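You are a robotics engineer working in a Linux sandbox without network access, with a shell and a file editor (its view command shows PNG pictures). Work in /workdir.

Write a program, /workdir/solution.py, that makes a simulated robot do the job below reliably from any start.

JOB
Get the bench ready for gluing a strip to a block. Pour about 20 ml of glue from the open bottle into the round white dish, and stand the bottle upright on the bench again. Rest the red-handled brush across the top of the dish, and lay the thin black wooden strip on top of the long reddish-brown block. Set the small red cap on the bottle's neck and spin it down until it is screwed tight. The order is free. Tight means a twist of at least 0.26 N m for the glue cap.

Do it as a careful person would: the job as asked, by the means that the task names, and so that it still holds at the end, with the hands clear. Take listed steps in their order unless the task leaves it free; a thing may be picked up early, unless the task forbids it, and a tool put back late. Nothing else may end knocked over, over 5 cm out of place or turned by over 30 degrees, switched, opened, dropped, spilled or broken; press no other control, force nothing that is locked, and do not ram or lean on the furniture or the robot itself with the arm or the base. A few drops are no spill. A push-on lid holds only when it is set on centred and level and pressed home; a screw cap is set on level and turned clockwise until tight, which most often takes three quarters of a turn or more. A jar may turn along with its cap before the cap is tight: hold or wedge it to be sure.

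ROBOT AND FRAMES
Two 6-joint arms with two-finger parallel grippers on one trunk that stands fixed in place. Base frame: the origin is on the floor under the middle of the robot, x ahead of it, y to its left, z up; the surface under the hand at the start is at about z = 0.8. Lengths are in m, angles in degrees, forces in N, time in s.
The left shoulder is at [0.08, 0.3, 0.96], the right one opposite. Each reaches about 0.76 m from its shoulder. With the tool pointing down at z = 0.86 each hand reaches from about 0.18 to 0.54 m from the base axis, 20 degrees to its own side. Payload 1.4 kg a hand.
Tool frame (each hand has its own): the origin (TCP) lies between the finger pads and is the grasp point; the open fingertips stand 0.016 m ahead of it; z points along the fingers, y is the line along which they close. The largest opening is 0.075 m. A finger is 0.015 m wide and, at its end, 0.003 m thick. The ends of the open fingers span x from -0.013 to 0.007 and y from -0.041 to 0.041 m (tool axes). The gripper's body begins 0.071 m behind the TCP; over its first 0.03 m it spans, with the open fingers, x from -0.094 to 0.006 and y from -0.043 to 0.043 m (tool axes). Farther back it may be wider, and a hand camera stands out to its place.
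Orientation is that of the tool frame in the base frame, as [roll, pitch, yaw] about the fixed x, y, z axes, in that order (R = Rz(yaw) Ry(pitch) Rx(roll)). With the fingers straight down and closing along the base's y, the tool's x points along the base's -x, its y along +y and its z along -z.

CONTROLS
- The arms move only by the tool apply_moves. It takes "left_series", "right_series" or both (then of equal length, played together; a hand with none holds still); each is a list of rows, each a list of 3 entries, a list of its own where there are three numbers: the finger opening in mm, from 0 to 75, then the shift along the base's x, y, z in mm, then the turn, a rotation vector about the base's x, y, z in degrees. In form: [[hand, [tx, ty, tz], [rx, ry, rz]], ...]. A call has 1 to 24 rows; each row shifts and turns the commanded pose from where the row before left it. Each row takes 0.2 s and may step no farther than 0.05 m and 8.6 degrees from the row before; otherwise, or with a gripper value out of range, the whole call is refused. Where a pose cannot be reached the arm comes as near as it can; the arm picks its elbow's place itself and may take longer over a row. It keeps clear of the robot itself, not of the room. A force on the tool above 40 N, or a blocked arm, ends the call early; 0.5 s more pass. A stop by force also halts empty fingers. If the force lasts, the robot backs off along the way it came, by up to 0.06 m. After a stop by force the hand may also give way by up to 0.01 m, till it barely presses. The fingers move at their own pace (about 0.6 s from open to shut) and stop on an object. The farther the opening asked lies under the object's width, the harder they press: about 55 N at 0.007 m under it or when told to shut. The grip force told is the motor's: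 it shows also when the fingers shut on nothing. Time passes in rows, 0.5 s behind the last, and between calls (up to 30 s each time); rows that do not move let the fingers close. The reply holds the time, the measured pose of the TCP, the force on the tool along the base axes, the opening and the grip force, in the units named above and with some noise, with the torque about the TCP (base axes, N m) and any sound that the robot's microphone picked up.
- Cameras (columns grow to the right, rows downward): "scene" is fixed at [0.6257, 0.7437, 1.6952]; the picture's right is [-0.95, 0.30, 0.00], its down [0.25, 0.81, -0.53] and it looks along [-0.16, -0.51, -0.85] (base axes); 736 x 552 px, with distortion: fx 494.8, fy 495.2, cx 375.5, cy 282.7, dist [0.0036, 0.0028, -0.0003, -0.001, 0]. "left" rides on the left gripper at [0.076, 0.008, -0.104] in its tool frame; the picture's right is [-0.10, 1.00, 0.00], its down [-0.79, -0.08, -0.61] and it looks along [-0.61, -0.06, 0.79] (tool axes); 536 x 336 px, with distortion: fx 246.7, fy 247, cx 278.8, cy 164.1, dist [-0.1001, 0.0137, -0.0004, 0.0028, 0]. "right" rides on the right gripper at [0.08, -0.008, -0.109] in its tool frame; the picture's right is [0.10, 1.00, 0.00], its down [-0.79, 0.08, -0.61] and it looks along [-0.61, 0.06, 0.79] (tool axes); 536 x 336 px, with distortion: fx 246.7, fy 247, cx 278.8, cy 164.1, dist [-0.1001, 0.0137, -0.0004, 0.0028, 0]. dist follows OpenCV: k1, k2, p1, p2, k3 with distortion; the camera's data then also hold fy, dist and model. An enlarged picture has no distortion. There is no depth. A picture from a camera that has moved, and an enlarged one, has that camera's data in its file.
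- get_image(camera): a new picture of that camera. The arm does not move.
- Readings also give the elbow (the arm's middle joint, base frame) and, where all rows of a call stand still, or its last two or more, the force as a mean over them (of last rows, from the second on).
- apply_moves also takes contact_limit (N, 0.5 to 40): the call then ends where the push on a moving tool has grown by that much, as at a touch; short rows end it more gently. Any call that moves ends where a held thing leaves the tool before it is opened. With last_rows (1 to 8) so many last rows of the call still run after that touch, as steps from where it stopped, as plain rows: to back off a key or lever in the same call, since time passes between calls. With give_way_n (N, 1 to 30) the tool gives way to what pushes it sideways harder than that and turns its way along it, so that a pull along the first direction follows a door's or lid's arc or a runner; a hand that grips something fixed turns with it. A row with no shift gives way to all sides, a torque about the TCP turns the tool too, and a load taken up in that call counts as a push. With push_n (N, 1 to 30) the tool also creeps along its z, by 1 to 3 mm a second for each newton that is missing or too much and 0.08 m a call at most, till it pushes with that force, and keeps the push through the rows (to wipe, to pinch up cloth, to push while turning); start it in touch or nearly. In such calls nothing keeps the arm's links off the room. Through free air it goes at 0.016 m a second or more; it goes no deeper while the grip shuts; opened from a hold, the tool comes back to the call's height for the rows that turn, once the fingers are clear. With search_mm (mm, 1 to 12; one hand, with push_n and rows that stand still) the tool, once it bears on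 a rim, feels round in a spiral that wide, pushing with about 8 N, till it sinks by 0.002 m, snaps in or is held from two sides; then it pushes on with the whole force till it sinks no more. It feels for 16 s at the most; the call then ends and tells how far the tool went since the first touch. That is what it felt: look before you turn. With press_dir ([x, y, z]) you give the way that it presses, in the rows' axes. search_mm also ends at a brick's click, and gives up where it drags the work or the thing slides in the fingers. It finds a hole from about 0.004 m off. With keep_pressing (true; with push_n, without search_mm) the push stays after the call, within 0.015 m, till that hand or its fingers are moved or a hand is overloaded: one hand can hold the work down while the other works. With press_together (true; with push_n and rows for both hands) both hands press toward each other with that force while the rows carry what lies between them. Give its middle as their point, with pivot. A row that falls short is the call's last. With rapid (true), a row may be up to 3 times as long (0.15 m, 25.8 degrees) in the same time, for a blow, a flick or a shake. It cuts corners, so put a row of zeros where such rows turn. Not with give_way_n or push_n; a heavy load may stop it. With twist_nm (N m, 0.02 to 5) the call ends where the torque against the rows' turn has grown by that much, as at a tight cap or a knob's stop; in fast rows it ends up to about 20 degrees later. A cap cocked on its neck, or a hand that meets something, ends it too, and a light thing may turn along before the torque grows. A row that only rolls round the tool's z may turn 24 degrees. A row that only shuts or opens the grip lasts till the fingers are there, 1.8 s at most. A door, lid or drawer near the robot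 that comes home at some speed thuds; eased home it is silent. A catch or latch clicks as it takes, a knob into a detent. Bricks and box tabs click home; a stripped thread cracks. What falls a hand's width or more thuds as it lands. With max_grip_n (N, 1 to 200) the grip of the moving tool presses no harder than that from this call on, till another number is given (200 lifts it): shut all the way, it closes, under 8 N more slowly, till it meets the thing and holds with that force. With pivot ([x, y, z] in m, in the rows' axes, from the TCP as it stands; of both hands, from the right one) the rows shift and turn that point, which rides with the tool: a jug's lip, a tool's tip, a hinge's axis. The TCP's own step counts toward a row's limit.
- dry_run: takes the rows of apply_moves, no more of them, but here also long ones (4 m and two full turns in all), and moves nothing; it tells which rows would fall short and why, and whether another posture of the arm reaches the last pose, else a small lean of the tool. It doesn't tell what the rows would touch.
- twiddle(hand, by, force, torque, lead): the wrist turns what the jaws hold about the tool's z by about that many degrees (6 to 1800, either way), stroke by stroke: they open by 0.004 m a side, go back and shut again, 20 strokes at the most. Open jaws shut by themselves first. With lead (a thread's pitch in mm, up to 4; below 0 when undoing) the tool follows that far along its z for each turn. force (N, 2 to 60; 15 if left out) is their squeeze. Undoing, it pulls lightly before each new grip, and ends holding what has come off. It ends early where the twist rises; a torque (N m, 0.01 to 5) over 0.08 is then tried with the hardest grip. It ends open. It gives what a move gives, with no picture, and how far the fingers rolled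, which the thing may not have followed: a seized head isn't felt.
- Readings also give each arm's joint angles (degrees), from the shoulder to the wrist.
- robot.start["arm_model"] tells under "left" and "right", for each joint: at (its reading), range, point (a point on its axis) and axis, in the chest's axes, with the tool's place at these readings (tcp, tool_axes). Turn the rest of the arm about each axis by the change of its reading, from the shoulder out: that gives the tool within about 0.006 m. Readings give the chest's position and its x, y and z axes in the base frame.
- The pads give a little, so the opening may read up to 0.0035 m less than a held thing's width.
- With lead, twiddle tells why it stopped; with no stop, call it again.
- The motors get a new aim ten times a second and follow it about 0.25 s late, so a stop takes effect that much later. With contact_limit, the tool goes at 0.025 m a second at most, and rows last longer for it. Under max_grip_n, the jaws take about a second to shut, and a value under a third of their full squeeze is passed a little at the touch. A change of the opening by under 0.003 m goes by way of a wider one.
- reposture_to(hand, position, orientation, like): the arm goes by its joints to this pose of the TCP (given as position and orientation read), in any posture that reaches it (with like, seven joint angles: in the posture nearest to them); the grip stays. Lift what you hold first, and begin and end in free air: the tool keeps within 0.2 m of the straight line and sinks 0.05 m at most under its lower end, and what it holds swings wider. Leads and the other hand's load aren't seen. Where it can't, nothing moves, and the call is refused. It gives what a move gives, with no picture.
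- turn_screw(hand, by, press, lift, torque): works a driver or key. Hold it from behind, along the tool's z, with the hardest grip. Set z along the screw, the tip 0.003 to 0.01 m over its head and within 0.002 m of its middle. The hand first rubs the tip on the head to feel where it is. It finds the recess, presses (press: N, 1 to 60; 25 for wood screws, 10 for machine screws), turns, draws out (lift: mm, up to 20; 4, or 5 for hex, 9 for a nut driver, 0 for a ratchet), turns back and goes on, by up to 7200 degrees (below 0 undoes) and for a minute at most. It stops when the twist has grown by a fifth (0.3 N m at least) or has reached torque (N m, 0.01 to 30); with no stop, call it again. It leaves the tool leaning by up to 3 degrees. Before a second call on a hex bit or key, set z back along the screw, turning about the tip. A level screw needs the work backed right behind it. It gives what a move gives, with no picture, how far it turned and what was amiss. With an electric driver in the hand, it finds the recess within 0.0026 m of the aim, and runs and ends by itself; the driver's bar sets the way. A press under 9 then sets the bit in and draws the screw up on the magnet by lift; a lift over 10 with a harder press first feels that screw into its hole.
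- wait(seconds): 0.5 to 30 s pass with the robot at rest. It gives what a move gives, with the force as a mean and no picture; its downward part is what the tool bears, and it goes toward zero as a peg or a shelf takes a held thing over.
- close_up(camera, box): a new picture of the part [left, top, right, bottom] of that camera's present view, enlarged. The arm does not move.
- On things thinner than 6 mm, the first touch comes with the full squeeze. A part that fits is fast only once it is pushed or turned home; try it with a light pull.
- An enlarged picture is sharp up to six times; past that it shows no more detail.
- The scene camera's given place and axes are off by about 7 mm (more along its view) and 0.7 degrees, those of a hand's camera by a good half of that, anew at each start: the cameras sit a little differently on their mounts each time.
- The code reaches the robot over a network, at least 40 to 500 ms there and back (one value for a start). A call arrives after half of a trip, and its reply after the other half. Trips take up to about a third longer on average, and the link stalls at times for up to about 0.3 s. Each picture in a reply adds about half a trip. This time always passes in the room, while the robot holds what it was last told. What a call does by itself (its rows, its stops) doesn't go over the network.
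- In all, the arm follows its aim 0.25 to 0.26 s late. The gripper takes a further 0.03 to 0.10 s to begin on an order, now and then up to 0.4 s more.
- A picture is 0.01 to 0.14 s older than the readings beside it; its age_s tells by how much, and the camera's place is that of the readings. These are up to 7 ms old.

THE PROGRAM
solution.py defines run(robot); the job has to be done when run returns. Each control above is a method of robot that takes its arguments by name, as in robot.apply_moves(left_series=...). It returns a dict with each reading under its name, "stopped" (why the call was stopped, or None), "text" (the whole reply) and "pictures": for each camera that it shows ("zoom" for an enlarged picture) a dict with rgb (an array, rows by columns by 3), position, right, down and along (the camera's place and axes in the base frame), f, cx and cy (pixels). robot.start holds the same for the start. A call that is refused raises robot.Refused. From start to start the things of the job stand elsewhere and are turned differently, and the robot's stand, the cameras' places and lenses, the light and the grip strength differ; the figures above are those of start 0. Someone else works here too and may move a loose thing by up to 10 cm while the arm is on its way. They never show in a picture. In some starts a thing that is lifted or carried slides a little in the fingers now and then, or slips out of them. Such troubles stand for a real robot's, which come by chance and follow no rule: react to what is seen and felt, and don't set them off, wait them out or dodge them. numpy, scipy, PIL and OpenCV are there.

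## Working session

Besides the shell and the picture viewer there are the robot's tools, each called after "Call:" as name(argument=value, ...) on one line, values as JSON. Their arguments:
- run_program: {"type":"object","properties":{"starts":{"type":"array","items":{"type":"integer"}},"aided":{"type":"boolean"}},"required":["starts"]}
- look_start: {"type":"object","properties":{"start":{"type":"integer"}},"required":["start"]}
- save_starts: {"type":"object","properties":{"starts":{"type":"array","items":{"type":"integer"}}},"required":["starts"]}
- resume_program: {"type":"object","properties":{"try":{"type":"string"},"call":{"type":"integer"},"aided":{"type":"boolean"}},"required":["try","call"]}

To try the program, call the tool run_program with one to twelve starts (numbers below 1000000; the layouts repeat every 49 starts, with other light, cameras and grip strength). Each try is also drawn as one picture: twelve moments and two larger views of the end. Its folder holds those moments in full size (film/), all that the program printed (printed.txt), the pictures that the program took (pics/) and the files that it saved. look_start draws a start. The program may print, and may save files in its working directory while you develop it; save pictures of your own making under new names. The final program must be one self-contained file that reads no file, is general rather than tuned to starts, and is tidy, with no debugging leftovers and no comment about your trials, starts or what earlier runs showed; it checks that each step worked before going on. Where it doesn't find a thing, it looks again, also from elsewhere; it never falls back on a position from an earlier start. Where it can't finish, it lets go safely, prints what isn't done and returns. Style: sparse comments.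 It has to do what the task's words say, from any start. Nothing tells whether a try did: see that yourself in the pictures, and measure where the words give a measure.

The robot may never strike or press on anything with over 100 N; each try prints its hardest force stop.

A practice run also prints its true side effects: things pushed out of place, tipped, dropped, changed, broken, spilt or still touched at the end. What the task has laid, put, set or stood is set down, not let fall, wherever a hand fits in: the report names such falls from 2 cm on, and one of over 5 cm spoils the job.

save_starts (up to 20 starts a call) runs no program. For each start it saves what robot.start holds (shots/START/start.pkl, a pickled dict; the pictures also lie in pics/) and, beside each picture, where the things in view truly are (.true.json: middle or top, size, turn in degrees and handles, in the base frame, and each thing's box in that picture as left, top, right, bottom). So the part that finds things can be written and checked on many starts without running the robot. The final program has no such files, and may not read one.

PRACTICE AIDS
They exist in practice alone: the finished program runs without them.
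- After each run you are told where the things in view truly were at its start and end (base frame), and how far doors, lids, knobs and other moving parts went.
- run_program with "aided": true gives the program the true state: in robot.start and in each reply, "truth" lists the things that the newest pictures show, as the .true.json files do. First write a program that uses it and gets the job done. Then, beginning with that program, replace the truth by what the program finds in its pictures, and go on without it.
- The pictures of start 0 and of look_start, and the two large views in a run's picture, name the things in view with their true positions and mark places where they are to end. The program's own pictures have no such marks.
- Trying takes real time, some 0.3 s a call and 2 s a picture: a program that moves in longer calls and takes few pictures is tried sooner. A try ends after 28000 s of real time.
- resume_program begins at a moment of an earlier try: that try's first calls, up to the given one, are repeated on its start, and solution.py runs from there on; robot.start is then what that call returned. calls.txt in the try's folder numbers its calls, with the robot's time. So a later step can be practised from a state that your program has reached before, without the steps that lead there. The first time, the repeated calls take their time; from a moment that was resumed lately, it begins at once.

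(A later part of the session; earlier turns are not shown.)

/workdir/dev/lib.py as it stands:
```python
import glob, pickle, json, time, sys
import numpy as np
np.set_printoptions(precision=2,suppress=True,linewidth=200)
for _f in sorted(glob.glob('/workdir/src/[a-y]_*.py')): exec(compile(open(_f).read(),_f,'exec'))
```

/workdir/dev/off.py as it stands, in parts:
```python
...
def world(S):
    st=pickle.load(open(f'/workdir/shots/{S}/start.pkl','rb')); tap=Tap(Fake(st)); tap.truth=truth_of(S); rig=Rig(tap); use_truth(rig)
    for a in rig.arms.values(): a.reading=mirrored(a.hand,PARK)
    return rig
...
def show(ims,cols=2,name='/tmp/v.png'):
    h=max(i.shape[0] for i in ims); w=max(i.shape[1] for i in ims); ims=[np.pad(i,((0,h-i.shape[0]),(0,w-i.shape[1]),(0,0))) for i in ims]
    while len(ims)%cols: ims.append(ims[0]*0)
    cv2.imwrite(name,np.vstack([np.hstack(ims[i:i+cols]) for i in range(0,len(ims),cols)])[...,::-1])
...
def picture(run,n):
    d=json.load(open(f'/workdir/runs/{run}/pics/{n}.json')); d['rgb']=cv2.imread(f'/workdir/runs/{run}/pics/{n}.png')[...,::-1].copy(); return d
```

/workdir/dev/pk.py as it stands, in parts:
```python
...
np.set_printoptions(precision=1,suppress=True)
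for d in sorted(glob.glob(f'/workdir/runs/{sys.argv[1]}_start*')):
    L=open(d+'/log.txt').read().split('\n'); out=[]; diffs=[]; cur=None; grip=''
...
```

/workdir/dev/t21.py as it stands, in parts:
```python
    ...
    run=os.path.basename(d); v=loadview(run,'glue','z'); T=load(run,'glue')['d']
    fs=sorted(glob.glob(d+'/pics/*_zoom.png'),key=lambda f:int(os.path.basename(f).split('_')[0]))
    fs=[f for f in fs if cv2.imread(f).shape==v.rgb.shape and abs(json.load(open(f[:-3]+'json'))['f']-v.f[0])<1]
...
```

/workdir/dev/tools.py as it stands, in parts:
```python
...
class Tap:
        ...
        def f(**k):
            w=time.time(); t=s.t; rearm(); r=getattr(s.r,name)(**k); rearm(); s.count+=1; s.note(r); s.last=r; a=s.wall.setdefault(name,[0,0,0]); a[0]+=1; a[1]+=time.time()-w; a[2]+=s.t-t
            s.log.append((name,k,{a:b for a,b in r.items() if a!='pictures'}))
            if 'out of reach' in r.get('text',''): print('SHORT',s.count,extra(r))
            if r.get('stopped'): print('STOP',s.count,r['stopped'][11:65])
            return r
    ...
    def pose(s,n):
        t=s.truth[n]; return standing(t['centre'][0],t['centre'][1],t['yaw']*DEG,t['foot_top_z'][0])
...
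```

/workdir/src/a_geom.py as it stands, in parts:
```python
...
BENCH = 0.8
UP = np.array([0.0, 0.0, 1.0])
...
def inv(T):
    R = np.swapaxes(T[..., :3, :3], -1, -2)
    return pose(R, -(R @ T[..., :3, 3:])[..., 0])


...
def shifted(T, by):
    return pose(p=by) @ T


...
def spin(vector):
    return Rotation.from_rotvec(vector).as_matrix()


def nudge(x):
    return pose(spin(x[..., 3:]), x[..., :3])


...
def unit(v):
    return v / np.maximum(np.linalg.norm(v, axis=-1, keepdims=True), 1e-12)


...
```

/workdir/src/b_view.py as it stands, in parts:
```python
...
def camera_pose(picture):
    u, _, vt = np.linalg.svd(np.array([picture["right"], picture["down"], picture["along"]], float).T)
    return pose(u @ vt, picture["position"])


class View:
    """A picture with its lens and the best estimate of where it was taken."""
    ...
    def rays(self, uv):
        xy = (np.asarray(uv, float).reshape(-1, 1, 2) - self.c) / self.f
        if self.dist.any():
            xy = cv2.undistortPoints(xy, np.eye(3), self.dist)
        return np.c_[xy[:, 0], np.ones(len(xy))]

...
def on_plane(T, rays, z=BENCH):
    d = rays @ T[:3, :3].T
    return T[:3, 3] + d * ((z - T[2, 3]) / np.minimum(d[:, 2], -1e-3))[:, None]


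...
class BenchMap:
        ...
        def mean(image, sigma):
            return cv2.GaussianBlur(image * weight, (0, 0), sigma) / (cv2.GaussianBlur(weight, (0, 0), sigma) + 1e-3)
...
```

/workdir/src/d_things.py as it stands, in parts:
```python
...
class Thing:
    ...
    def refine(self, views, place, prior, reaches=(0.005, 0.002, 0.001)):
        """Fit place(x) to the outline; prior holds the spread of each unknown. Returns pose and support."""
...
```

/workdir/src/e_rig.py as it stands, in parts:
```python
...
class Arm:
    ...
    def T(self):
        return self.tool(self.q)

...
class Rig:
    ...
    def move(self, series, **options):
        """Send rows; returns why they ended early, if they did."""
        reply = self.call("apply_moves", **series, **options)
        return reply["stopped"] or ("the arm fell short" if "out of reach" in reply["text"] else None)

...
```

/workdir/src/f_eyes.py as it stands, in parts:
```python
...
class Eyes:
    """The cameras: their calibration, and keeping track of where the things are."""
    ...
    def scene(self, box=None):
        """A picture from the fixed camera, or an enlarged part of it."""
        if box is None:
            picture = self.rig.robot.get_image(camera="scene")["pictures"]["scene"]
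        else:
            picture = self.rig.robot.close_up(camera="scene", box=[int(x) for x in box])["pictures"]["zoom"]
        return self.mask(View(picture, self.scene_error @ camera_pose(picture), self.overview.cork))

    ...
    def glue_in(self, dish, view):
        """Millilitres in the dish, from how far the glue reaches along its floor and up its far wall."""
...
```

```bash
cd /workdir/dev; cat > amounts.py <<'E'
from off import *
import os
ims=[]
for d in sorted(glob.glob(f'/workdir/runs/{sys.argv[1]}_start*')):
    run=os.path.basename(d); S=int(run.split('start')[1])
    calls=[l.split() for l in open(d+'/calls.txt') if l[0].isdigit()]
    fs=sorted(f[:-4] for f in os.listdir(d+'/pics') if f.endswith('zoom.png'))
    z=[k for k,c in enumerate(calls) if c[-1]=='close_up']; assert len(z)==len(fs)
    last=[k for k in z if calls[k-1][-1]=='wait' and calls[k-2][-1]=='apply_moves' and calls[k-3][-1]=='close_up'][-1]
    p=picture(run,fs[z.index(last)]); v=View(p,camera_pose(p))
    rig=world(S%49); eyes=Eyes(rig); dish=rig.things['dish']
    for t in rig.things.values():
        if t is not dish: t.T=None
    c=on_plane(v.T,v.rays(np.array([[v.shape[1]/2,v.shape[0]/2]])),BENCH+.0175)[0]
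    # turn the camera so that the known dish sits in the middle of the picture
    a,b=unit(c-v.T[:3,3]),unit(dish.place+.0175*UP-v.T[:3,3]); v.T=pose(spin(np.cross(a,b))@v.T[:3,:3],v.T[:3,3])
    try: ml=f'{eyes.glue_in(dish,v):.1f} ml'
    except Trouble as e: ml='?'
    print(S,ml,end='; ')
    im=cv2.resize(v.rgb,(320,int(320*v.shape[0]/v.shape[1]))).copy(); cv2.putText(im,f'{S} {ml}',(4,18),0,.6,(0,255,255),2); ims.append(im)
show(ims,4)
E
python amounts.py 072
```

```text
1013 22.5 ml; 1014 25.7 ml; 1015 16.7 ml; 1016 ?; 1017 15.6 ml; 1018 16.2 ml; 1019 15.6 ml; 1027 19.9 ml; 1029 18.3 ml; 1030 22.0 ml; 1031 26.7 ml; 1042 26.2 ml; 
```

View /tmp/v.png

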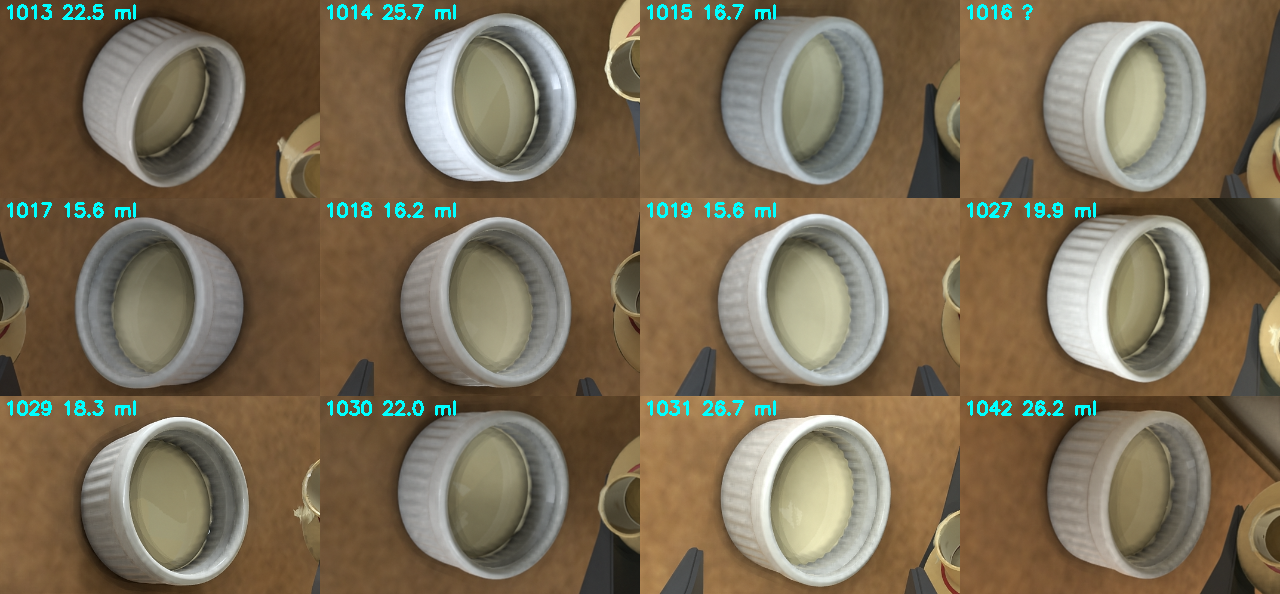

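```bash
cd /workdir/dev; grep -n "def refine" -A42 ../src/d_things.py; grep -n "def fit_flat" -A10 ../src/d_things.py; grep -n '"dish"' -A3 ../src/d_things.py
```

```text
166:    def refine(self, views, place, prior, reaches=(0.005, 0.002, 0.001)):
167-        """Fit place(x) to the outline; prior holds the spread of each unknown. Returns pose and support."""
168-        x, prior, support = np.zeros(len(prior)), np.asarray(prior), 0.0
169-        for reach in reaches:
170-            data = [(view, *self.edges(view, place(x), reach)) for view in views]
171-            if sum(len(rows) for _, rows, _ in data) < 10:
172-                return place(x), 0.0
173-
174-            depths = [view.depth(carry(place(x), rows[:, :3])) * max(1, view.scale(place(x)[:3, 3]) * 0.0005)
175-                      for view, rows, _ in data]
176-            firm = np.sqrt(max(sum(map(len, depths)) / 30, 1)) / prior
177-
178-            def misfit(x):
179-                errors = []
180-                for (view, rows, _), depth in zip(data, depths):
181-                    points = carry(place(x), rows[:, :3])
182-                    across = ((view.project(points) - rows[:, 5:]) * rows[:, 3:5]).sum(1)
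183-                    errors.append(across * view.depth(points) / depth)
184-                return np.concatenate(errors + [x * firm])
185-            fit = least_squares(misfit, x, bounds=(-4 * prior, 4 * prior), x_scale=prior, f_scale=0.8, xtol=1e-3,
186-                                ftol=1e-4, loss="cauchy" if reach < 0.003 else "soft_l1")
187-            x = fit.x
188-            support = (abs(fit.fun[:-len(x)]) < 1.6).sum() / sum(count for _, _, count in data)
189-        return place(x), support
190-
191-    def fit_flat(self, views, start, reaches=(0.007, 0.004, 0.002, 0.001), spread=0.02):
192-        return self.refine(views, lambda x: start @ standing(x[0], x[1], x[2], 0),
193-                           [spread, spread, 1e-3 if self.round else 15 * spread], reaches)
194-
195-    def bare(self, view, T):
196-        """The share of its outline that shows only the surface it should lie on."""
197-        parts = [fill(view.shape, [view.project(carry(T, part))]).astype(int) * (1 if colour else -9)
198-                 for colour, part in self.parts]
199-        inside = grow(np.sum(parts, 0) > 0, -1 - 0.0005 * view.scale(T[:3, 3])) & ~view.hidden
200-        on_block = self.support is not None and not self.support.round
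201-        under = np.maximum(view.colour("cork"), 0.35 * view.colour("maroon") * on_block)
202-        return under[inside].mean() if inside.any() else 0.0
203-
204-    def find(self, view, low, high, z, ground):
205-        """The best pose lying flat at height z between two corners, with its merit; None if unseen."""
206-        colour, seed = self.seed
207-        v, u = np.nonzero((view.colour(colour) > 0.5) & ~view.hidden)
208-        if len(u) < 12:
191:    def fit_flat(self, views, start, reaches=(0.007, 0.004, 0.002, 0.001), spread=0.02):
192-        return self.refine(views, lambda x: start @ standing(x[0], x[1], x[2], 0),
193-                           [spread, spread, 1e-3 if self.round else 15 * spread], reaches)
194-
195-    def bare(self, view, T):
196-        """The share of its outline that shows only the surface it should lie on."""
197-        parts = [fill(view.shape, [view.project(carry(T, part))]).astype(int) * (1 if colour else -9)
198-                 for colour, part in self.parts]
199-        inside = grow(np.sum(parts, 0) > 0, -1 - 0.0005 * view.scale(T[:3, 3])) & ~view.hidden
200-        on_block = self.support is not None and not self.support.round
201-        under = np.maximum(view.colour("cork"), 0.35 * view.colour("maroon") * on_block)
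252:        Thing("dish", (69, 69, 35), 0, [("grey", lathe((31.5, 0.5), (33.3, 4), (34.8, 28), (35, 34.7)))],
253-              [("grey", (lathe((31.5, 35), (18, 35), count=14), np.tile(UP, (28, 1)))),
254-               ("grey", facing_out((33, 8), (33.5, 22)))],
255-              ("grey", (0, 0, 35)), seat=33),
```

```bash
cd /workdir/dev; python - <<'E'
s=open('amounts.py').read()
s=s.replace("""    try: ml=""","""    for reaches in ((0.006,0.003,0.002),(0.002,0.001,0.001)):
        mid=shifted(dish.T,.0175*UP)
        F,sup=dish.refine([v],lambda x: mid@nudge(x)@pose(p=-.0175*UP),[.03,.03,.03,.15,.15,.001],reaches)
        v.T=dish.T@inv(F)@v.T
    try: ml=""")
s=s.replace("print(S,ml,end='; ')","""own=[l.split()[3] for l in open(d+'/log.txt') if ' glue ' in l][-1:] if os.path.exists(d+'/log.txt') else ''
    print(S,ml,f'{sup:.2f}',*own,end='; ')""")
open('amounts.py','w').write(s)
E
python amounts.py 070; echo; python amounts.py 071; echo; echo; python amounts.py 072
```

```text
111 18.3 ml 0.99 20.9; 194 19.3 ml 0.99 20.9; 209 16.7 ml 1.00 18.8; 210 19.9 ml 0.99 22.0; 211 19.3 ml 1.00 20.4; 212 17.2 ml 0.99 19.9; 213 16.7 ml 1.00 19.9; 214 20.9 ml 1.00 20.9; 215 16.2 ml 1.00 18.8; 216 17.2 ml 1.00 19.3; 217 17.2 ml 1.00 19.9; 96 20.9 ml 1.00 23.0; 
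213 14.6 ml 1.00 18.3; 218 17.8 ml 1.00 19.3; 219 17.2 ml 1.00 18.8; 220 17.2 ml 1.00 20.4; 221 15.6 ml 0.99 19.9; 222 17.2 ml 1.00 19.9; 223 16.7 ml 0.99 19.3; 224 18.3 ml 1.00 20.4; 225 19.9 ml 1.00 20.9; 226 18.8 ml 1.00 19.9; 227 17.8 ml 1.00 19.9; 228 17.2 ml 1.00 19.3; 

1013 19.9 ml 1.00; 1014 16.2 ml 0.99; 1015 16.7 ml 1.00; 1016 16.7 ml 1.00; 1017 17.8 ml 0.99; 1018 14.6 ml 1.00; 1019 16.7 ml 0.99; 1027 17.8 ml 0.99; 1029 16.2 ml 0.99; 1030 17.8 ml 1.00; 1031 18.3 ml 1.00; 1042 17.8 ml 1.00; 
```

```bash
cd /workdir/dev; grep -n 'Thing("bottle"' -A3 ../src/d_things.py | cut -c1-200; python - <<'E'
import numpy as np,glob
rng=np.random.default_rng(0)
P=rng.uniform([-27,-27,0],[27,27,114],(3000000,3)); dv=54*54*114/len(P)/1000
for wall,lip in ((1,11),(2,10),(1.5,10.5)):
    r=np.interp(P[:,2],[0,72,84,92,114],[26.5-wall,26.5-wall,20-wall,lip,lip]); Q=P[(np.hypot(P[:,0],P[:,1])<r)&(P[:,2]>wall+1)]
    V=lambda t:((Q-[lip,0,114])@[-np.sin(np.radians(t)),0,np.cos(np.radians(t))]<0).sum()*dv
    print(wall,lip,'V at onset',round(V(83.5),1),'poured at +4,4.5,5,5.5 deg',[round(V(83.5)-V(83.5+d),1) for d in (4,4.5,5,5.5)])
out=[]
for f in glob.glob('/workdir/runs/07[01]_start*/log.txt'):
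    g=np.array([[float(l.split()[3]),float(l.split()[5])] for l in open(f) if ' glue ' in l])
    e=g[(g[:,0]>0.15)&(g[:,0]<7)&(g[:,1]>80)]
    if len(e)<2: continue
    onset=np.mean(e[:,1]-e[:,0]/2.0)  # while it flows, the pool trails the tilt
    first=g[(g[:,0]>0.05)&(g[:,1]>80)][0]
    out.append((g[-1,0],g[:,1].max()-first[1]+min(first[0],3)/2))
out=np.array(out); print(len(out),'measured ml',out[:,0].mean().round(1),'degrees past the first drops',out[:,1].mean().round(2),out[:,1].std().round(2))
E
```

```text
246:        Thing("bottle", (53, 53, 114), 0,
247-              [("label", lathe((26, 1), (26.8, 4), (26.8, 70), (24.7, 75), (14, 88))),
248-               ("label", lathe((11.6, 88), (11.6, 113.5)))],
249-              [("cream", facing_out((23, 77), (18, 83), rise=0.8)),
1 11 V at onset 70.7 poured at +4,4.5,5,5.5 deg [np.float64(20.7), np.float64(23.2), np.float64(25.7), np.float64(28.1)]
2 10 V at onset 67.6 poured at +4,4.5,5,5.5 deg [np.float64(19.6), np.float64(22.0), np.float64(24.3), np.float64(26.6)]
1.5 10.5 V at onset 69.2 poured at +4,4.5,5,5.5 deg [np.float64(20.2), np.float64(22.6), np.float64(25.0), np.float64(27.4)]
23 measured ml 19.9 degrees past the first drops 4.63 0.41
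```

View /workdir/runs/072_start1016/film.png

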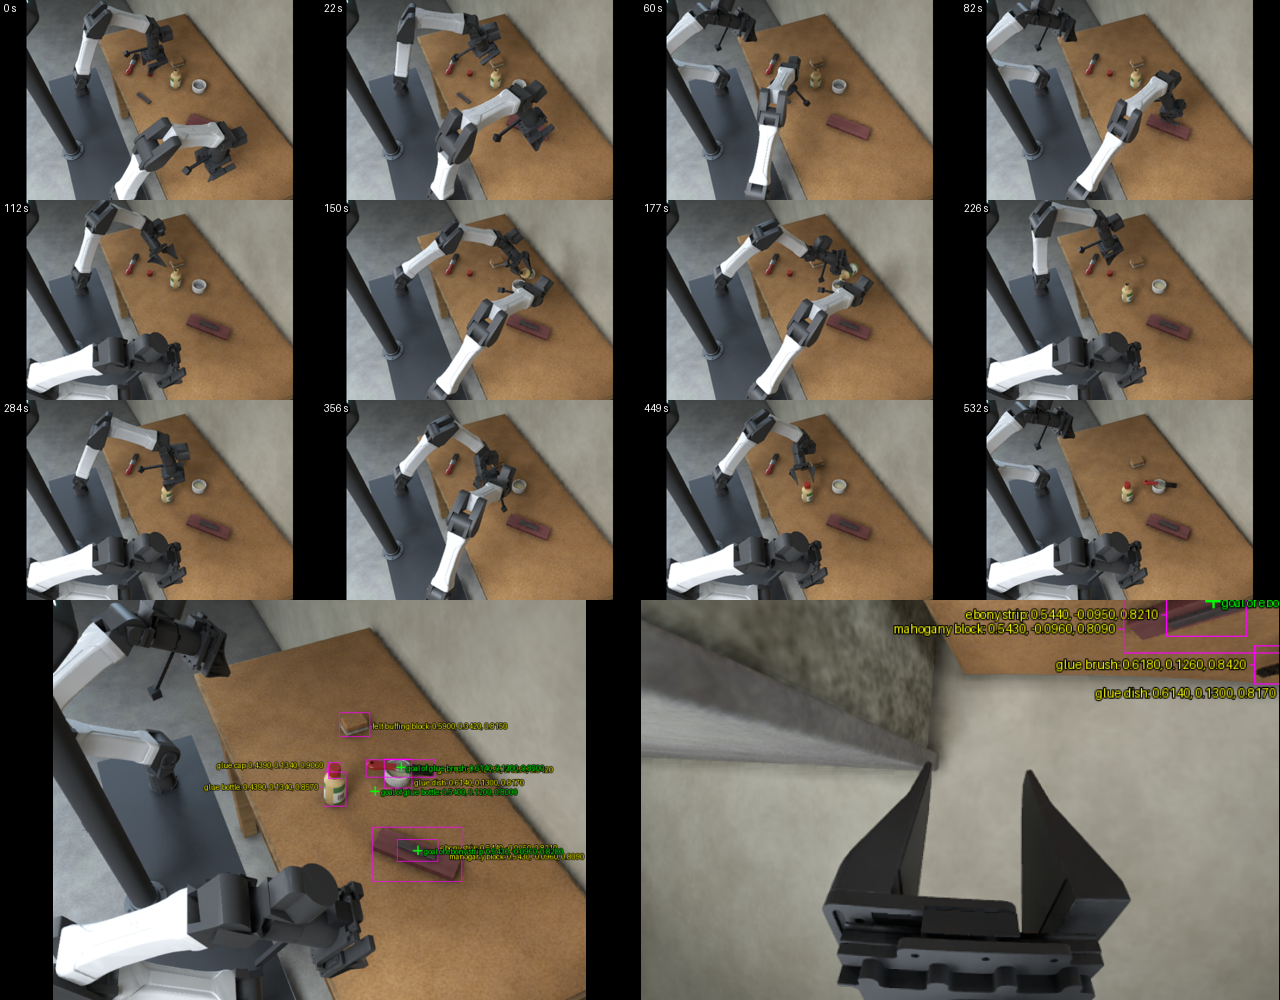

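Call:
run_program(starts=[24503,24504,24505,24506,24507,24508,24509,24510,24511,24512,24541,24546])

```text
start 24503: the program ran to its end; ended at 540 s after 322 calls; force stops 0; side effects: none; picture: runs/073_start24503/film.png
truly, at the start (base frame, m): glue bottle middle [0.604, 0.005, 0.857], turned 163.0 degrees; glue dish middle [0.672, -0.119, 0.817], turned 133.0 degrees; cork-faced assembly bench top [0.49, 0.07, 0.8], turned -180.0 degrees; glue brush middle [0.56, 0.368, 0.808], turned -12.0 degrees; ebony strip middle [0.462, -0.06, 0.803], turned -101.0 degrees; mahogany block middle [0.407, -0.298, 0.809], turned -16.0 degrees; glue cap middle [0.525, 0.17, 0.812], turned -180.0 degrees; felt buffing block middle [0.695, 0.19, 0.815], turned -180.0 degrees
truly, at the end (base frame, m): glue bottle middle [0.478, -0.074, 0.857], turned 148.0 degrees; glue dish middle [0.672, -0.119, 0.817], turned 133.0 degrees; cork-faced assembly bench top [0.49, 0.07, 0.8], turned -180.0 degrees; glue brush middle [0.676, -0.12, 0.842], turned 8.0 degrees; ebony strip middle [0.408, -0.298, 0.821], turned 164.0 degrees; mahogany block middle [0.407, -0.298, 0.809], turned -16.0 degrees; glue cap middle [0.478, -0.074, 0.905], turned -133.0 degrees

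start 24504: the program ran to its end; ended at 658 s after 362 calls; force stops 0; side effects: none; picture: runs/073_start24504/film.png
truly, at the start (base frame, m): glue bottle middle [0.638, -0.136, 0.857], turned 100.0 degrees; glue dish middle [0.658, -0.221, 0.817], turned -179.0 degrees; cork-faced assembly bench top [0.59, 0.02, 0.8], turned -180.0 degrees; glue brush middle [0.521, 0.23, 0.808], turned -71.0 degrees; ebony strip middle [0.34, -0.231, 0.803], turned -107.0 degrees; mahogany block middle [0.499, -0.266, 0.809], turned -11.0 degrees; glue cap middle [0.47, -0.001, 0.812], turned -180.0 degrees; felt buffing block middle [0.64, 0.019, 0.815], turned -180.0 degrees
truly, at the end (base frame, m): glue bottle middle [0.351, -0.073, 0.857], turned 126.0 degrees; glue dish middle [0.656, -0.226, 0.817], turned -157.0 degrees; cork-faced assembly bench top [0.59, 0.02, 0.8], turned -180.0 degrees; glue brush middle [0.667, -0.224, 0.841], turned 151.0 degrees; ebony strip middle [0.498, -0.266, 0.821], turned 169.0 degrees; mahogany block middle [0.499, -0.266, 0.809], turned -11.0 degrees; glue cap middle [0.351, -0.073, 0.906], turned -116.0 degrees
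pour failed: a move was stopped: stopped in row 19 (right hand): the held thing left the tool; the commanded pose is now the measured one
pour failed: the dish is not in sight
rest_brush failed: a move was stopped: the arm did not get there

start 24505: the program ran to its end; ended at 521 s after 299 calls; force stops 0; side effects: none; picture: runs/073_start24505/film.png
truly, at the start (base frame, m): glue bottle middle [0.606, 0.102, 0.857], turned -17.0 degrees; glue dish middle [0.534, -0.16, 0.817], turned 3.0 degrees; cork-faced assembly bench top [0.54, 0.07, 0.8], turned -180.0 degrees; glue brush middle [0.382, 0.274, 0.808], turned 5.0 degrees; ebony strip middle [0.263, -0.071, 0.803], turned -97.0 degrees; mahogany block middle [0.362, -0.045, 0.809], turned -107.0 degrees; glue cap middle [0.42, 0.221, 0.812], turned -180.0 degrees; felt buffing block middle [0.59, 0.241, 0.815], turned -180.0 degrees
truly, at the end (base frame, m): glue bottle middle [0.475, -0.037, 0.857], turned -12.0 degrees; glue dish middle [0.534, -0.161, 0.817], turned 4.0 degrees; cork-faced assembly bench top [0.54, 0.07, 0.8], turned -180.0 degrees; glue brush middle [0.535, -0.164, 0.842], turned -27.0 degrees; ebony strip middle [0.36, -0.048, 0.821], turned -107.0 degrees; mahogany block middle [0.362, -0.045, 0.809], turned -107.0 degrees; glue cap middle [0.475, -0.037, 0.906], turned -62.0 degrees
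rest_brush failed: a straight move leaves the arm's reach

start 24506: the program ran to its end; ended at 463 s after 238 calls; force stops 0; side effects: none; picture: runs/073_start24506/film.png
truly, at the start (base frame, m): glue bottle middle [0.487, 0.248, 0.857], turned 90.0 degrees; glue dish middle [0.486, 0.071, 0.817], turned -46.0 degrees; cork-faced assembly bench top [0.54, 0.12, 0.8], turned -180.0 degrees; glue brush middle [0.308, 0.412, 0.808], turned 178.0 degrees; ebony strip middle [0.37, 0.146, 0.803], turned 112.0 degrees; mahogany block middle [0.277, -0.13, 0.809], turned 88.0 degrees; glue cap middle [0.42, 0.265, 0.812], turned -180.0 degrees; felt buffing block middle [0.59, 0.285, 0.815], turned -180.0 degrees
truly, at the end (base frame, m): glue bottle middle [0.334, 0.064, 0.857], turned 51.0 degrees; glue dish middle [0.486, 0.071, 0.817], turned -46.0 degrees; cork-faced assembly bench top [0.54, 0.12, 0.8], turned -180.0 degrees; glue brush middle [0.486, 0.072, 0.842], turned 48.0 degrees; ebony strip middle [0.277, -0.129, 0.821], turned 89.0 degrees; mahogany block middle [0.277, -0.13, 0.809], turned 88.0 degrees; glue cap middle [0.334, 0.064, 0.906], turned -154.0 degrees; felt buffing block middle [0.59, 0.285, 0.815], turned -180.0 degrees

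start 24507: the program ran to its end; ended at 470 s after 287 calls; force stops 0; side effects: none; picture: runs/073_start24507/film.png
truly, at the start (base frame, m): glue bottle middle [0.632, 0.107, 0.857], turned 101.0 degrees; glue dish middle [0.593, -0.211, 0.817], turned 95.0 degrees; cork-faced assembly bench top [0.54, 0.02, 0.8], turned -180.0 degrees; glue brush middle [0.52, 0.268, 0.808], turned 129.0 degrees; ebony strip middle [0.456, -0.081, 0.803], turned -126.0 degrees; mahogany block middle [0.437, -0.24, 0.809], turned -180.0 degrees; glue cap middle [0.551, 0.12, 0.812], turned -180.0 degrees; felt buffing block middle [0.721, 0.14, 0.815], turned -180.0 degrees
truly, at the end (base frame, m): glue bottle middle [0.472, -0.04, 0.857], turned 124.0 degrees; glue dish middle [0.593, -0.211, 0.817], turned 95.0 degrees; cork-faced assembly bench top [0.54, 0.02, 0.8], turned -180.0 degrees; glue brush middle [0.593, -0.208, 0.842], turned 71.0 degrees; ebony strip middle [0.441, -0.24, 0.821], turned 180.0 degrees; mahogany block middle [0.437, -0.24, 0.809], turned -180.0 degrees; glue cap middle [0.472, -0.04, 0.906], turned -119.0 degrees

start 24508: the program ran to its end; ended at 501 s after 300 calls; force stops 0; side effects: none; picture: runs/073_start24508/film.png
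truly, at the start (base frame, m): glue bottle middle [0.562, 0.164, 0.857], turned 100.0 degrees; glue dish middle [0.628, -0.135, 0.817], turned 102.0 degrees; cork-faced assembly bench top [0.59, 0.07, 0.8], turned -180.0 degrees; glue brush middle [0.534, 0.387, 0.808], turned -176.0 degrees; ebony strip middle [0.387, -0.01, 0.803], turned -79.0 degrees; mahogany block middle [0.594, -0.285, 0.809], turned -166.0 degrees; glue cap middle [0.47, 0.139, 0.812], turned -180.0 degrees; felt buffing block middle [0.64, 0.159, 0.815], turned -180.0 degrees
truly, at the end (base frame, m): glue bottle middle [0.454, -0.107, 0.857], turned 57.0 degrees; glue dish middle [0.628, -0.135, 0.817], turned 102.0 degrees; cork-faced assembly bench top [0.59, 0.07, 0.8], turned -180.0 degrees; glue brush middle [0.633, -0.132, 0.842], turned -168.0 degrees; ebony strip middle [0.595, -0.285, 0.821], turned -166.0 degrees; mahogany block middle [0.594, -0.285, 0.809], turned -166.0 degrees; glue cap middle [0.454, -0.107, 0.906], turned -68.0 degrees

start 24509: the program ran to its end; ended at 435 s after 287 calls; force stops 0; side effects: none; picture: runs/073_start24509/film.png
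truly, at the start (base frame, m): glue bottle middle [0.484, 0.147, 0.857], turned -99.0 degrees; glue dish middle [0.576, -0.02, 0.817], turned 13.0 degrees; cork-faced assembly bench top [0.54, 0.02, 0.8], turned -180.0 degrees; glue brush middle [0.5, 0.55, 0.808], turned 31.0 degrees; ebony strip middle [0.327, -0.019, 0.803], turned 26.0 degrees; mahogany block middle [0.332, -0.149, 0.809], turned -27.0 degrees; glue cap middle [0.42, 0.307, 0.812], turned -180.0 degrees; felt buffing block middle [0.59, 0.327, 0.815], turned -180.0 degrees
truly, at the end (base frame, m): glue bottle middle [0.438, 0.031, 0.857], turned -121.0 degrees; glue dish middle [0.576, -0.02, 0.817], turned 13.0 degrees; cork-faced assembly bench top [0.54, 0.02, 0.8], turned -180.0 degrees; glue brush middle [0.58, -0.024, 0.842], turned -64.0 degrees; ebony strip middle [0.332, -0.15, 0.821], turned -27.0 degrees; mahogany block middle [0.332, -0.149, 0.809], turned -27.0 degrees; glue cap middle [0.438, 0.031, 0.906], turned -128.0 degrees; felt buffing block middle [0.59, 0.327, 0.815], turned -180.0 degrees

start 24510: the program ran to its end; ended at 463 s after 298 calls; force stops 0; side effects: none; picture: runs/073_start24510/film.png
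truly, at the start (base frame, m): glue bottle middle [0.483, 0.255, 0.857], turned 79.0 degrees; glue dish middle [0.63, 0.072, 0.817], turned -147.0 degrees; cork-faced assembly bench top [0.59, 0.07, 0.8], turned -180.0 degrees; glue brush middle [0.556, 0.514, 0.808], turned -106.0 degrees; ebony strip middle [0.506, 0.186, 0.803], turned 163.0 degrees; mahogany block middle [0.415, -0.108, 0.809], turned 83.0 degrees; glue cap middle [0.47, 0.365, 0.812], turned -180.0 degrees; felt buffing block middle [0.64, 0.385, 0.815], turned -180.0 degrees
truly, at the end (base frame, m): glue bottle middle [0.454, 0.099, 0.857], turned 68.0 degrees; glue dish middle [0.63, 0.072, 0.817], turned -146.0 degrees; cork-faced assembly bench top [0.59, 0.07, 0.8], turned -180.0 degrees; glue brush middle [0.632, 0.072, 0.842], turned -161.0 degrees; ebony strip middle [0.418, -0.107, 0.821], turned 83.0 degrees; mahogany block middle [0.415, -0.108, 0.809], turned 83.0 degrees; glue cap middle [0.454, 0.099, 0.906], turned -149.0 degrees

start 24511: the program ran to its end; ended at 549 s after 336 calls; force stops 0; side effects: none; picture: runs/073_start24511/film.png
truly, at the start (base frame, m): glue bottle middle [0.654, 0.099, 0.857], turned 96.0 degrees; glue dish middle [0.705, -0.041, 0.817], turned -46.0 degrees; cork-faced assembly bench top [0.64, 0.07, 0.8], turned -180.0 degrees; glue brush middle [0.743, 0.335, 0.808], turned -67.0 degrees; ebony strip middle [0.61, -0.003, 0.803], turned -60.0 degrees; mahogany block middle [0.645, -0.24, 0.809], turned -86.0 degrees; glue cap middle [0.631, 0.17, 0.812], turned -180.0 degrees; felt buffing block middle [0.801, 0.19, 0.815], turned -180.0 degrees
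truly, at the end (base frame, m): glue bottle middle [0.469, -0.114, 0.857], turned 108.0 degrees; glue dish middle [0.705, -0.041, 0.817], turned -46.0 degrees; cork-faced assembly bench top [0.64, 0.07, 0.8], turned -180.0 degrees; glue brush middle [0.709, -0.044, 0.842], turned -48.0 degrees; ebony strip middle [0.648, -0.241, 0.821], turned -122.0 degrees; mahogany block middle [0.645, -0.24, 0.809], turned -86.0 degrees; glue cap middle [0.469, -0.114, 0.906], turned -145.0 degrees

start 24512: the program ran to its end; ended at 513 s after 263 calls; force stops 0; side effects: none; picture: runs/073_start24512/film.png
truly, at the start (base frame, m): glue bottle middle [0.57, -0.144, 0.857], turned 36.0 degrees; glue dish middle [0.531, -0.312, 0.817], turned -25.0 degrees; cork-faced assembly bench top [0.54, 0.02, 0.8], turned -180.0 degrees; glue brush middle [0.298, 0.136, 0.808], turned -108.0 degrees; ebony strip middle [0.39, -0.24, 0.803], turned -135.0 degrees; mahogany block middle [0.359, -0.396, 0.809], turned -13.0 degrees; glue cap middle [0.42, -0.031, 0.812], turned -180.0 degrees; felt buffing block middle [0.59, -0.011, 0.815], turned -180.0 degrees
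truly, at the end (base frame, m): glue bottle middle [0.403, -0.141, 0.857], turned 53.0 degrees; glue dish middle [0.531, -0.312, 0.817], turned -25.0 degrees; cork-faced assembly bench top [0.54, 0.02, 0.8], turned -180.0 degrees; glue brush middle [0.534, -0.311, 0.842], turned 129.0 degrees; ebony strip middle [0.359, -0.395, 0.821], turned 166.0 degrees; mahogany block middle [0.359, -0.396, 0.809], turned -13.0 degrees; glue cap middle [0.403, -0.141, 0.906], turned -118.0 degrees

start 24541: the program ran to its end; ended at 454 s after 293 calls; force stops 0; side effects: none; picture: runs/073_start24541/film.png
truly, at the start (base frame, m): glue bottle middle [0.604, -0.129, 0.857], turned 79.0 degrees; glue dish middle [0.602, -0.273, 0.817], turned 96.0 degrees; cork-faced assembly bench top [0.54, 0.02, 0.8], turned -180.0 degrees; glue brush middle [0.496, 0.126, 0.808], turned -66.0 degrees; ebony strip middle [0.288, -0.19, 0.803], turned 69.0 degrees; mahogany block middle [0.429, -0.477, 0.809], turned 43.0 degrees; glue cap middle [0.42, -0.062, 0.812], turned -180.0 degrees; felt buffing block middle [0.59, -0.042, 0.815], turned -180.0 degrees
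truly, at the end (base frame, m): glue bottle middle [0.404, -0.215, 0.857], turned 55.0 degrees; glue dish middle [0.602, -0.273, 0.817], turned 96.0 degrees; cork-faced assembly bench top [0.54, 0.02, 0.8], turned -180.0 degrees; glue brush middle [0.604, -0.27, 0.842], turned -168.0 degrees; ebony strip middle [0.429, -0.479, 0.821], turned 43.0 degrees; mahogany block middle [0.429, -0.477, 0.809], turned 43.0 degrees; glue cap middle [0.404, -0.215, 0.906], turned -127.0 degrees

start 24546: the program ran to its end; ended at 604 s after 426 calls; force stops 0; side effects: none; picture: runs/073_start24546/film.png
truly, at the start (base frame, m): glue bottle middle [0.635, -0.074, 0.857], turned -115.0 degrees; glue dish middle [0.633, -0.282, 0.817], turned 177.0 degrees; cork-faced assembly bench top [0.64, 0.07, 0.8], turned -180.0 degrees; glue brush middle [0.529, 0.147, 0.808], turned 141.0 degrees; ebony strip middle [0.485, -0.117, 0.803], turned 9.0 degrees; mahogany block middle [0.534, -0.459, 0.809], turned -92.0 degrees; glue cap middle [0.52, -0.014, 0.812], turned -180.0 degrees; felt buffing block middle [0.69, 0.006, 0.815], turned -180.0 degrees
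truly, at the end (base frame, m): glue bottle middle [0.468, -0.108, 0.857], turned -126.0 degrees; glue dish middle [0.633, -0.282, 0.817], turned 177.0 degrees; cork-faced assembly bench top [0.64, 0.07, 0.8], turned -180.0 degrees; glue brush middle [0.637, -0.281, 0.842], turned 144.0 degrees; ebony strip middle [0.532, -0.459, 0.821], turned -94.0 degrees; mahogany block middle [0.534, -0.459, 0.809], turned -92.0 degrees; glue cap middle [0.468, -0.108, 0.906], turned -93.0 degrees
```

View /workdir/runs/073_start24504/film.png

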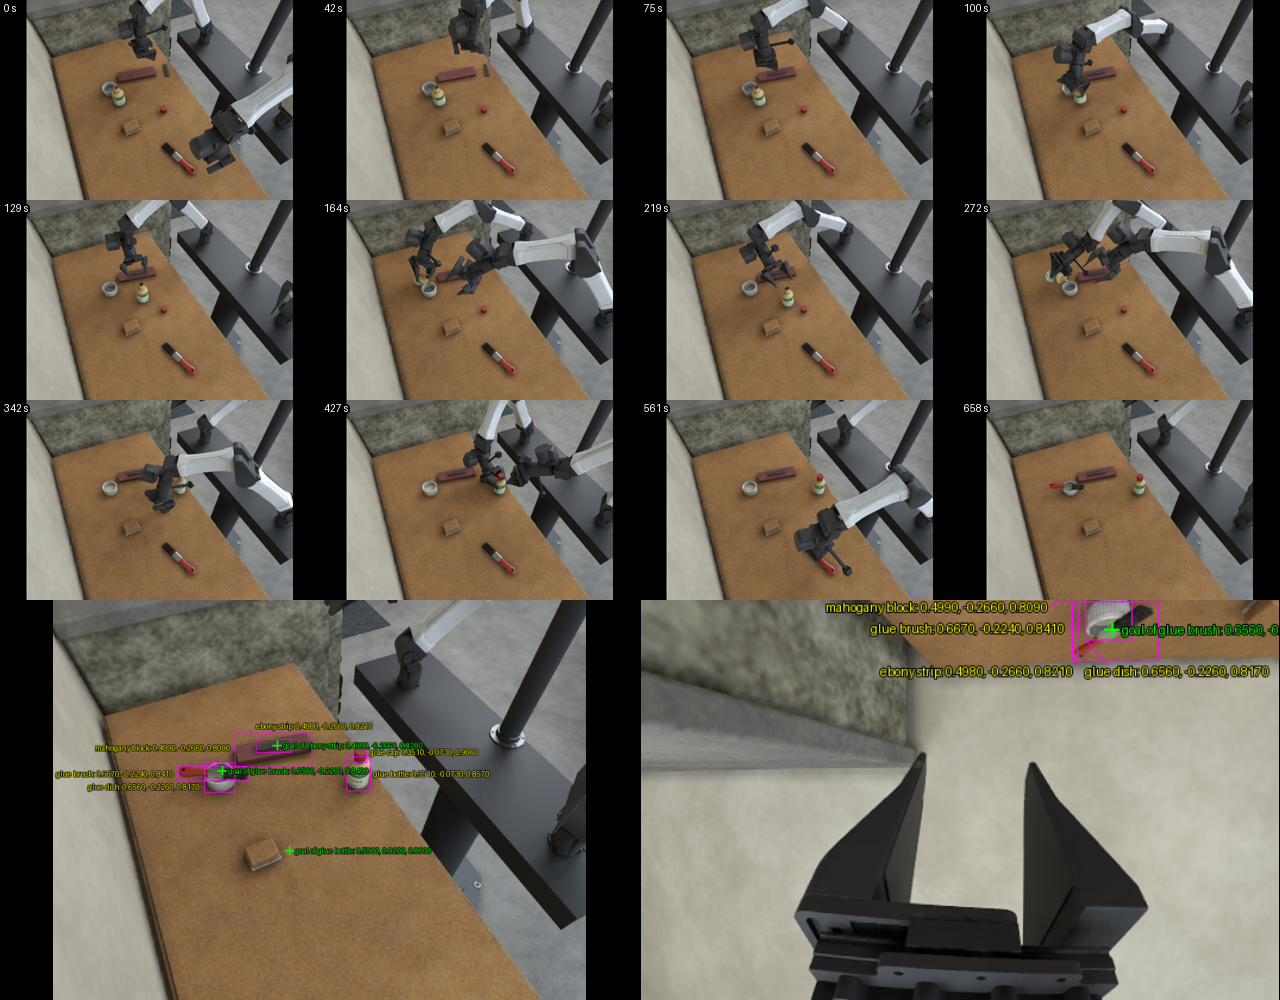

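```bash
cd /workdir/dev; python amounts.py 073; echo; awk '$NF=="wait"{printf "%s@%s ",$1,$2}' ../runs/073_start24504/calls.txt; echo; awk '$NF=="close_up"{printf "%s ",$1}' ../runs/073_start24504/calls.txt
```

```text
24503 16.7 ml 1.00; 24504 14.1 ml 0.99; 24505 17.2 ml 0.99; 24506 15.6 ml 0.98; 24507 16.2 ml 1.00; 24508 18.8 ml 1.00; 24509 19.3 ml 0.99; 24510 17.8 ml 0.99; 24511 16.7 ml 1.00; 24512 15.1 ml 0.99; 24541 16.7 ml 1.00; 24546 18.3 ml 1.00; 
60@109.8 170@291.6 329@600.9 
2 3 4 62 66 92 96 140 144 146 148 150 152 154 156 158 160 162 164 166 168 171 344 360 361 362 
```

```bash
cd /workdir; ls; ls dev src; cmp solution.py dev/final_v2.py && echo same; wc -l solution.py
```

```text
__pycache__
dev
pics
runs
shots
solution.py
src
start0
dev:
a_tmp.py
a_tmp2.py
amounts.py
ba1.py
ba2.py
ba3.py
ba_005_start0.pkl
ba_005_start1.pkl
build.sh
cal.py
chk_body.py
colors.py
cs.sh
cv.py
design.py
det1.py
det2.py
ed.py
ev.sh
final_v1.py
final_v2.py
fit1.py
found.pkl
gl.sh
kin0.py
lg.sh
lib.py
m0.png
m12.png
m24.png
m36.png
mont.py
off.py
pk.py
rect.py
reg.txt
reg1.py
reg_005_start0.pkl
reg_005_start1.pkl
shape.py
sheet.py
src_bak1
sv.py
t1.py
t10.py
t11.py
t12.py
t13.py
t14.py
t15.py
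t16.py
t17.py
t18.py
t19.py
t2.py
t20.py
t21.py
t22.py
t3.py
t4.py
t5.py
t6.py
t7.py
t8.py
t9.py
tools.py
v.png
v2.png
vis0.py
wrapl.py
x1.py
x10.py
x11.py
x12.py
x13.py
x14.py
x15.py
x16.py
x17.py
x18.py
x19.py
x2.py
x20.py
x21.py
x22.py
x3.py
x4.py
x5.py
x6.py
x7.py
x8.py
x9.py
xc.py

src:
a_geom.py
b_view.py
c_body.py
d_things.py
e_rig.py
f_eyes.py
g_hands.py
h_job.py
z_run.py
same
2112 solution.py
```

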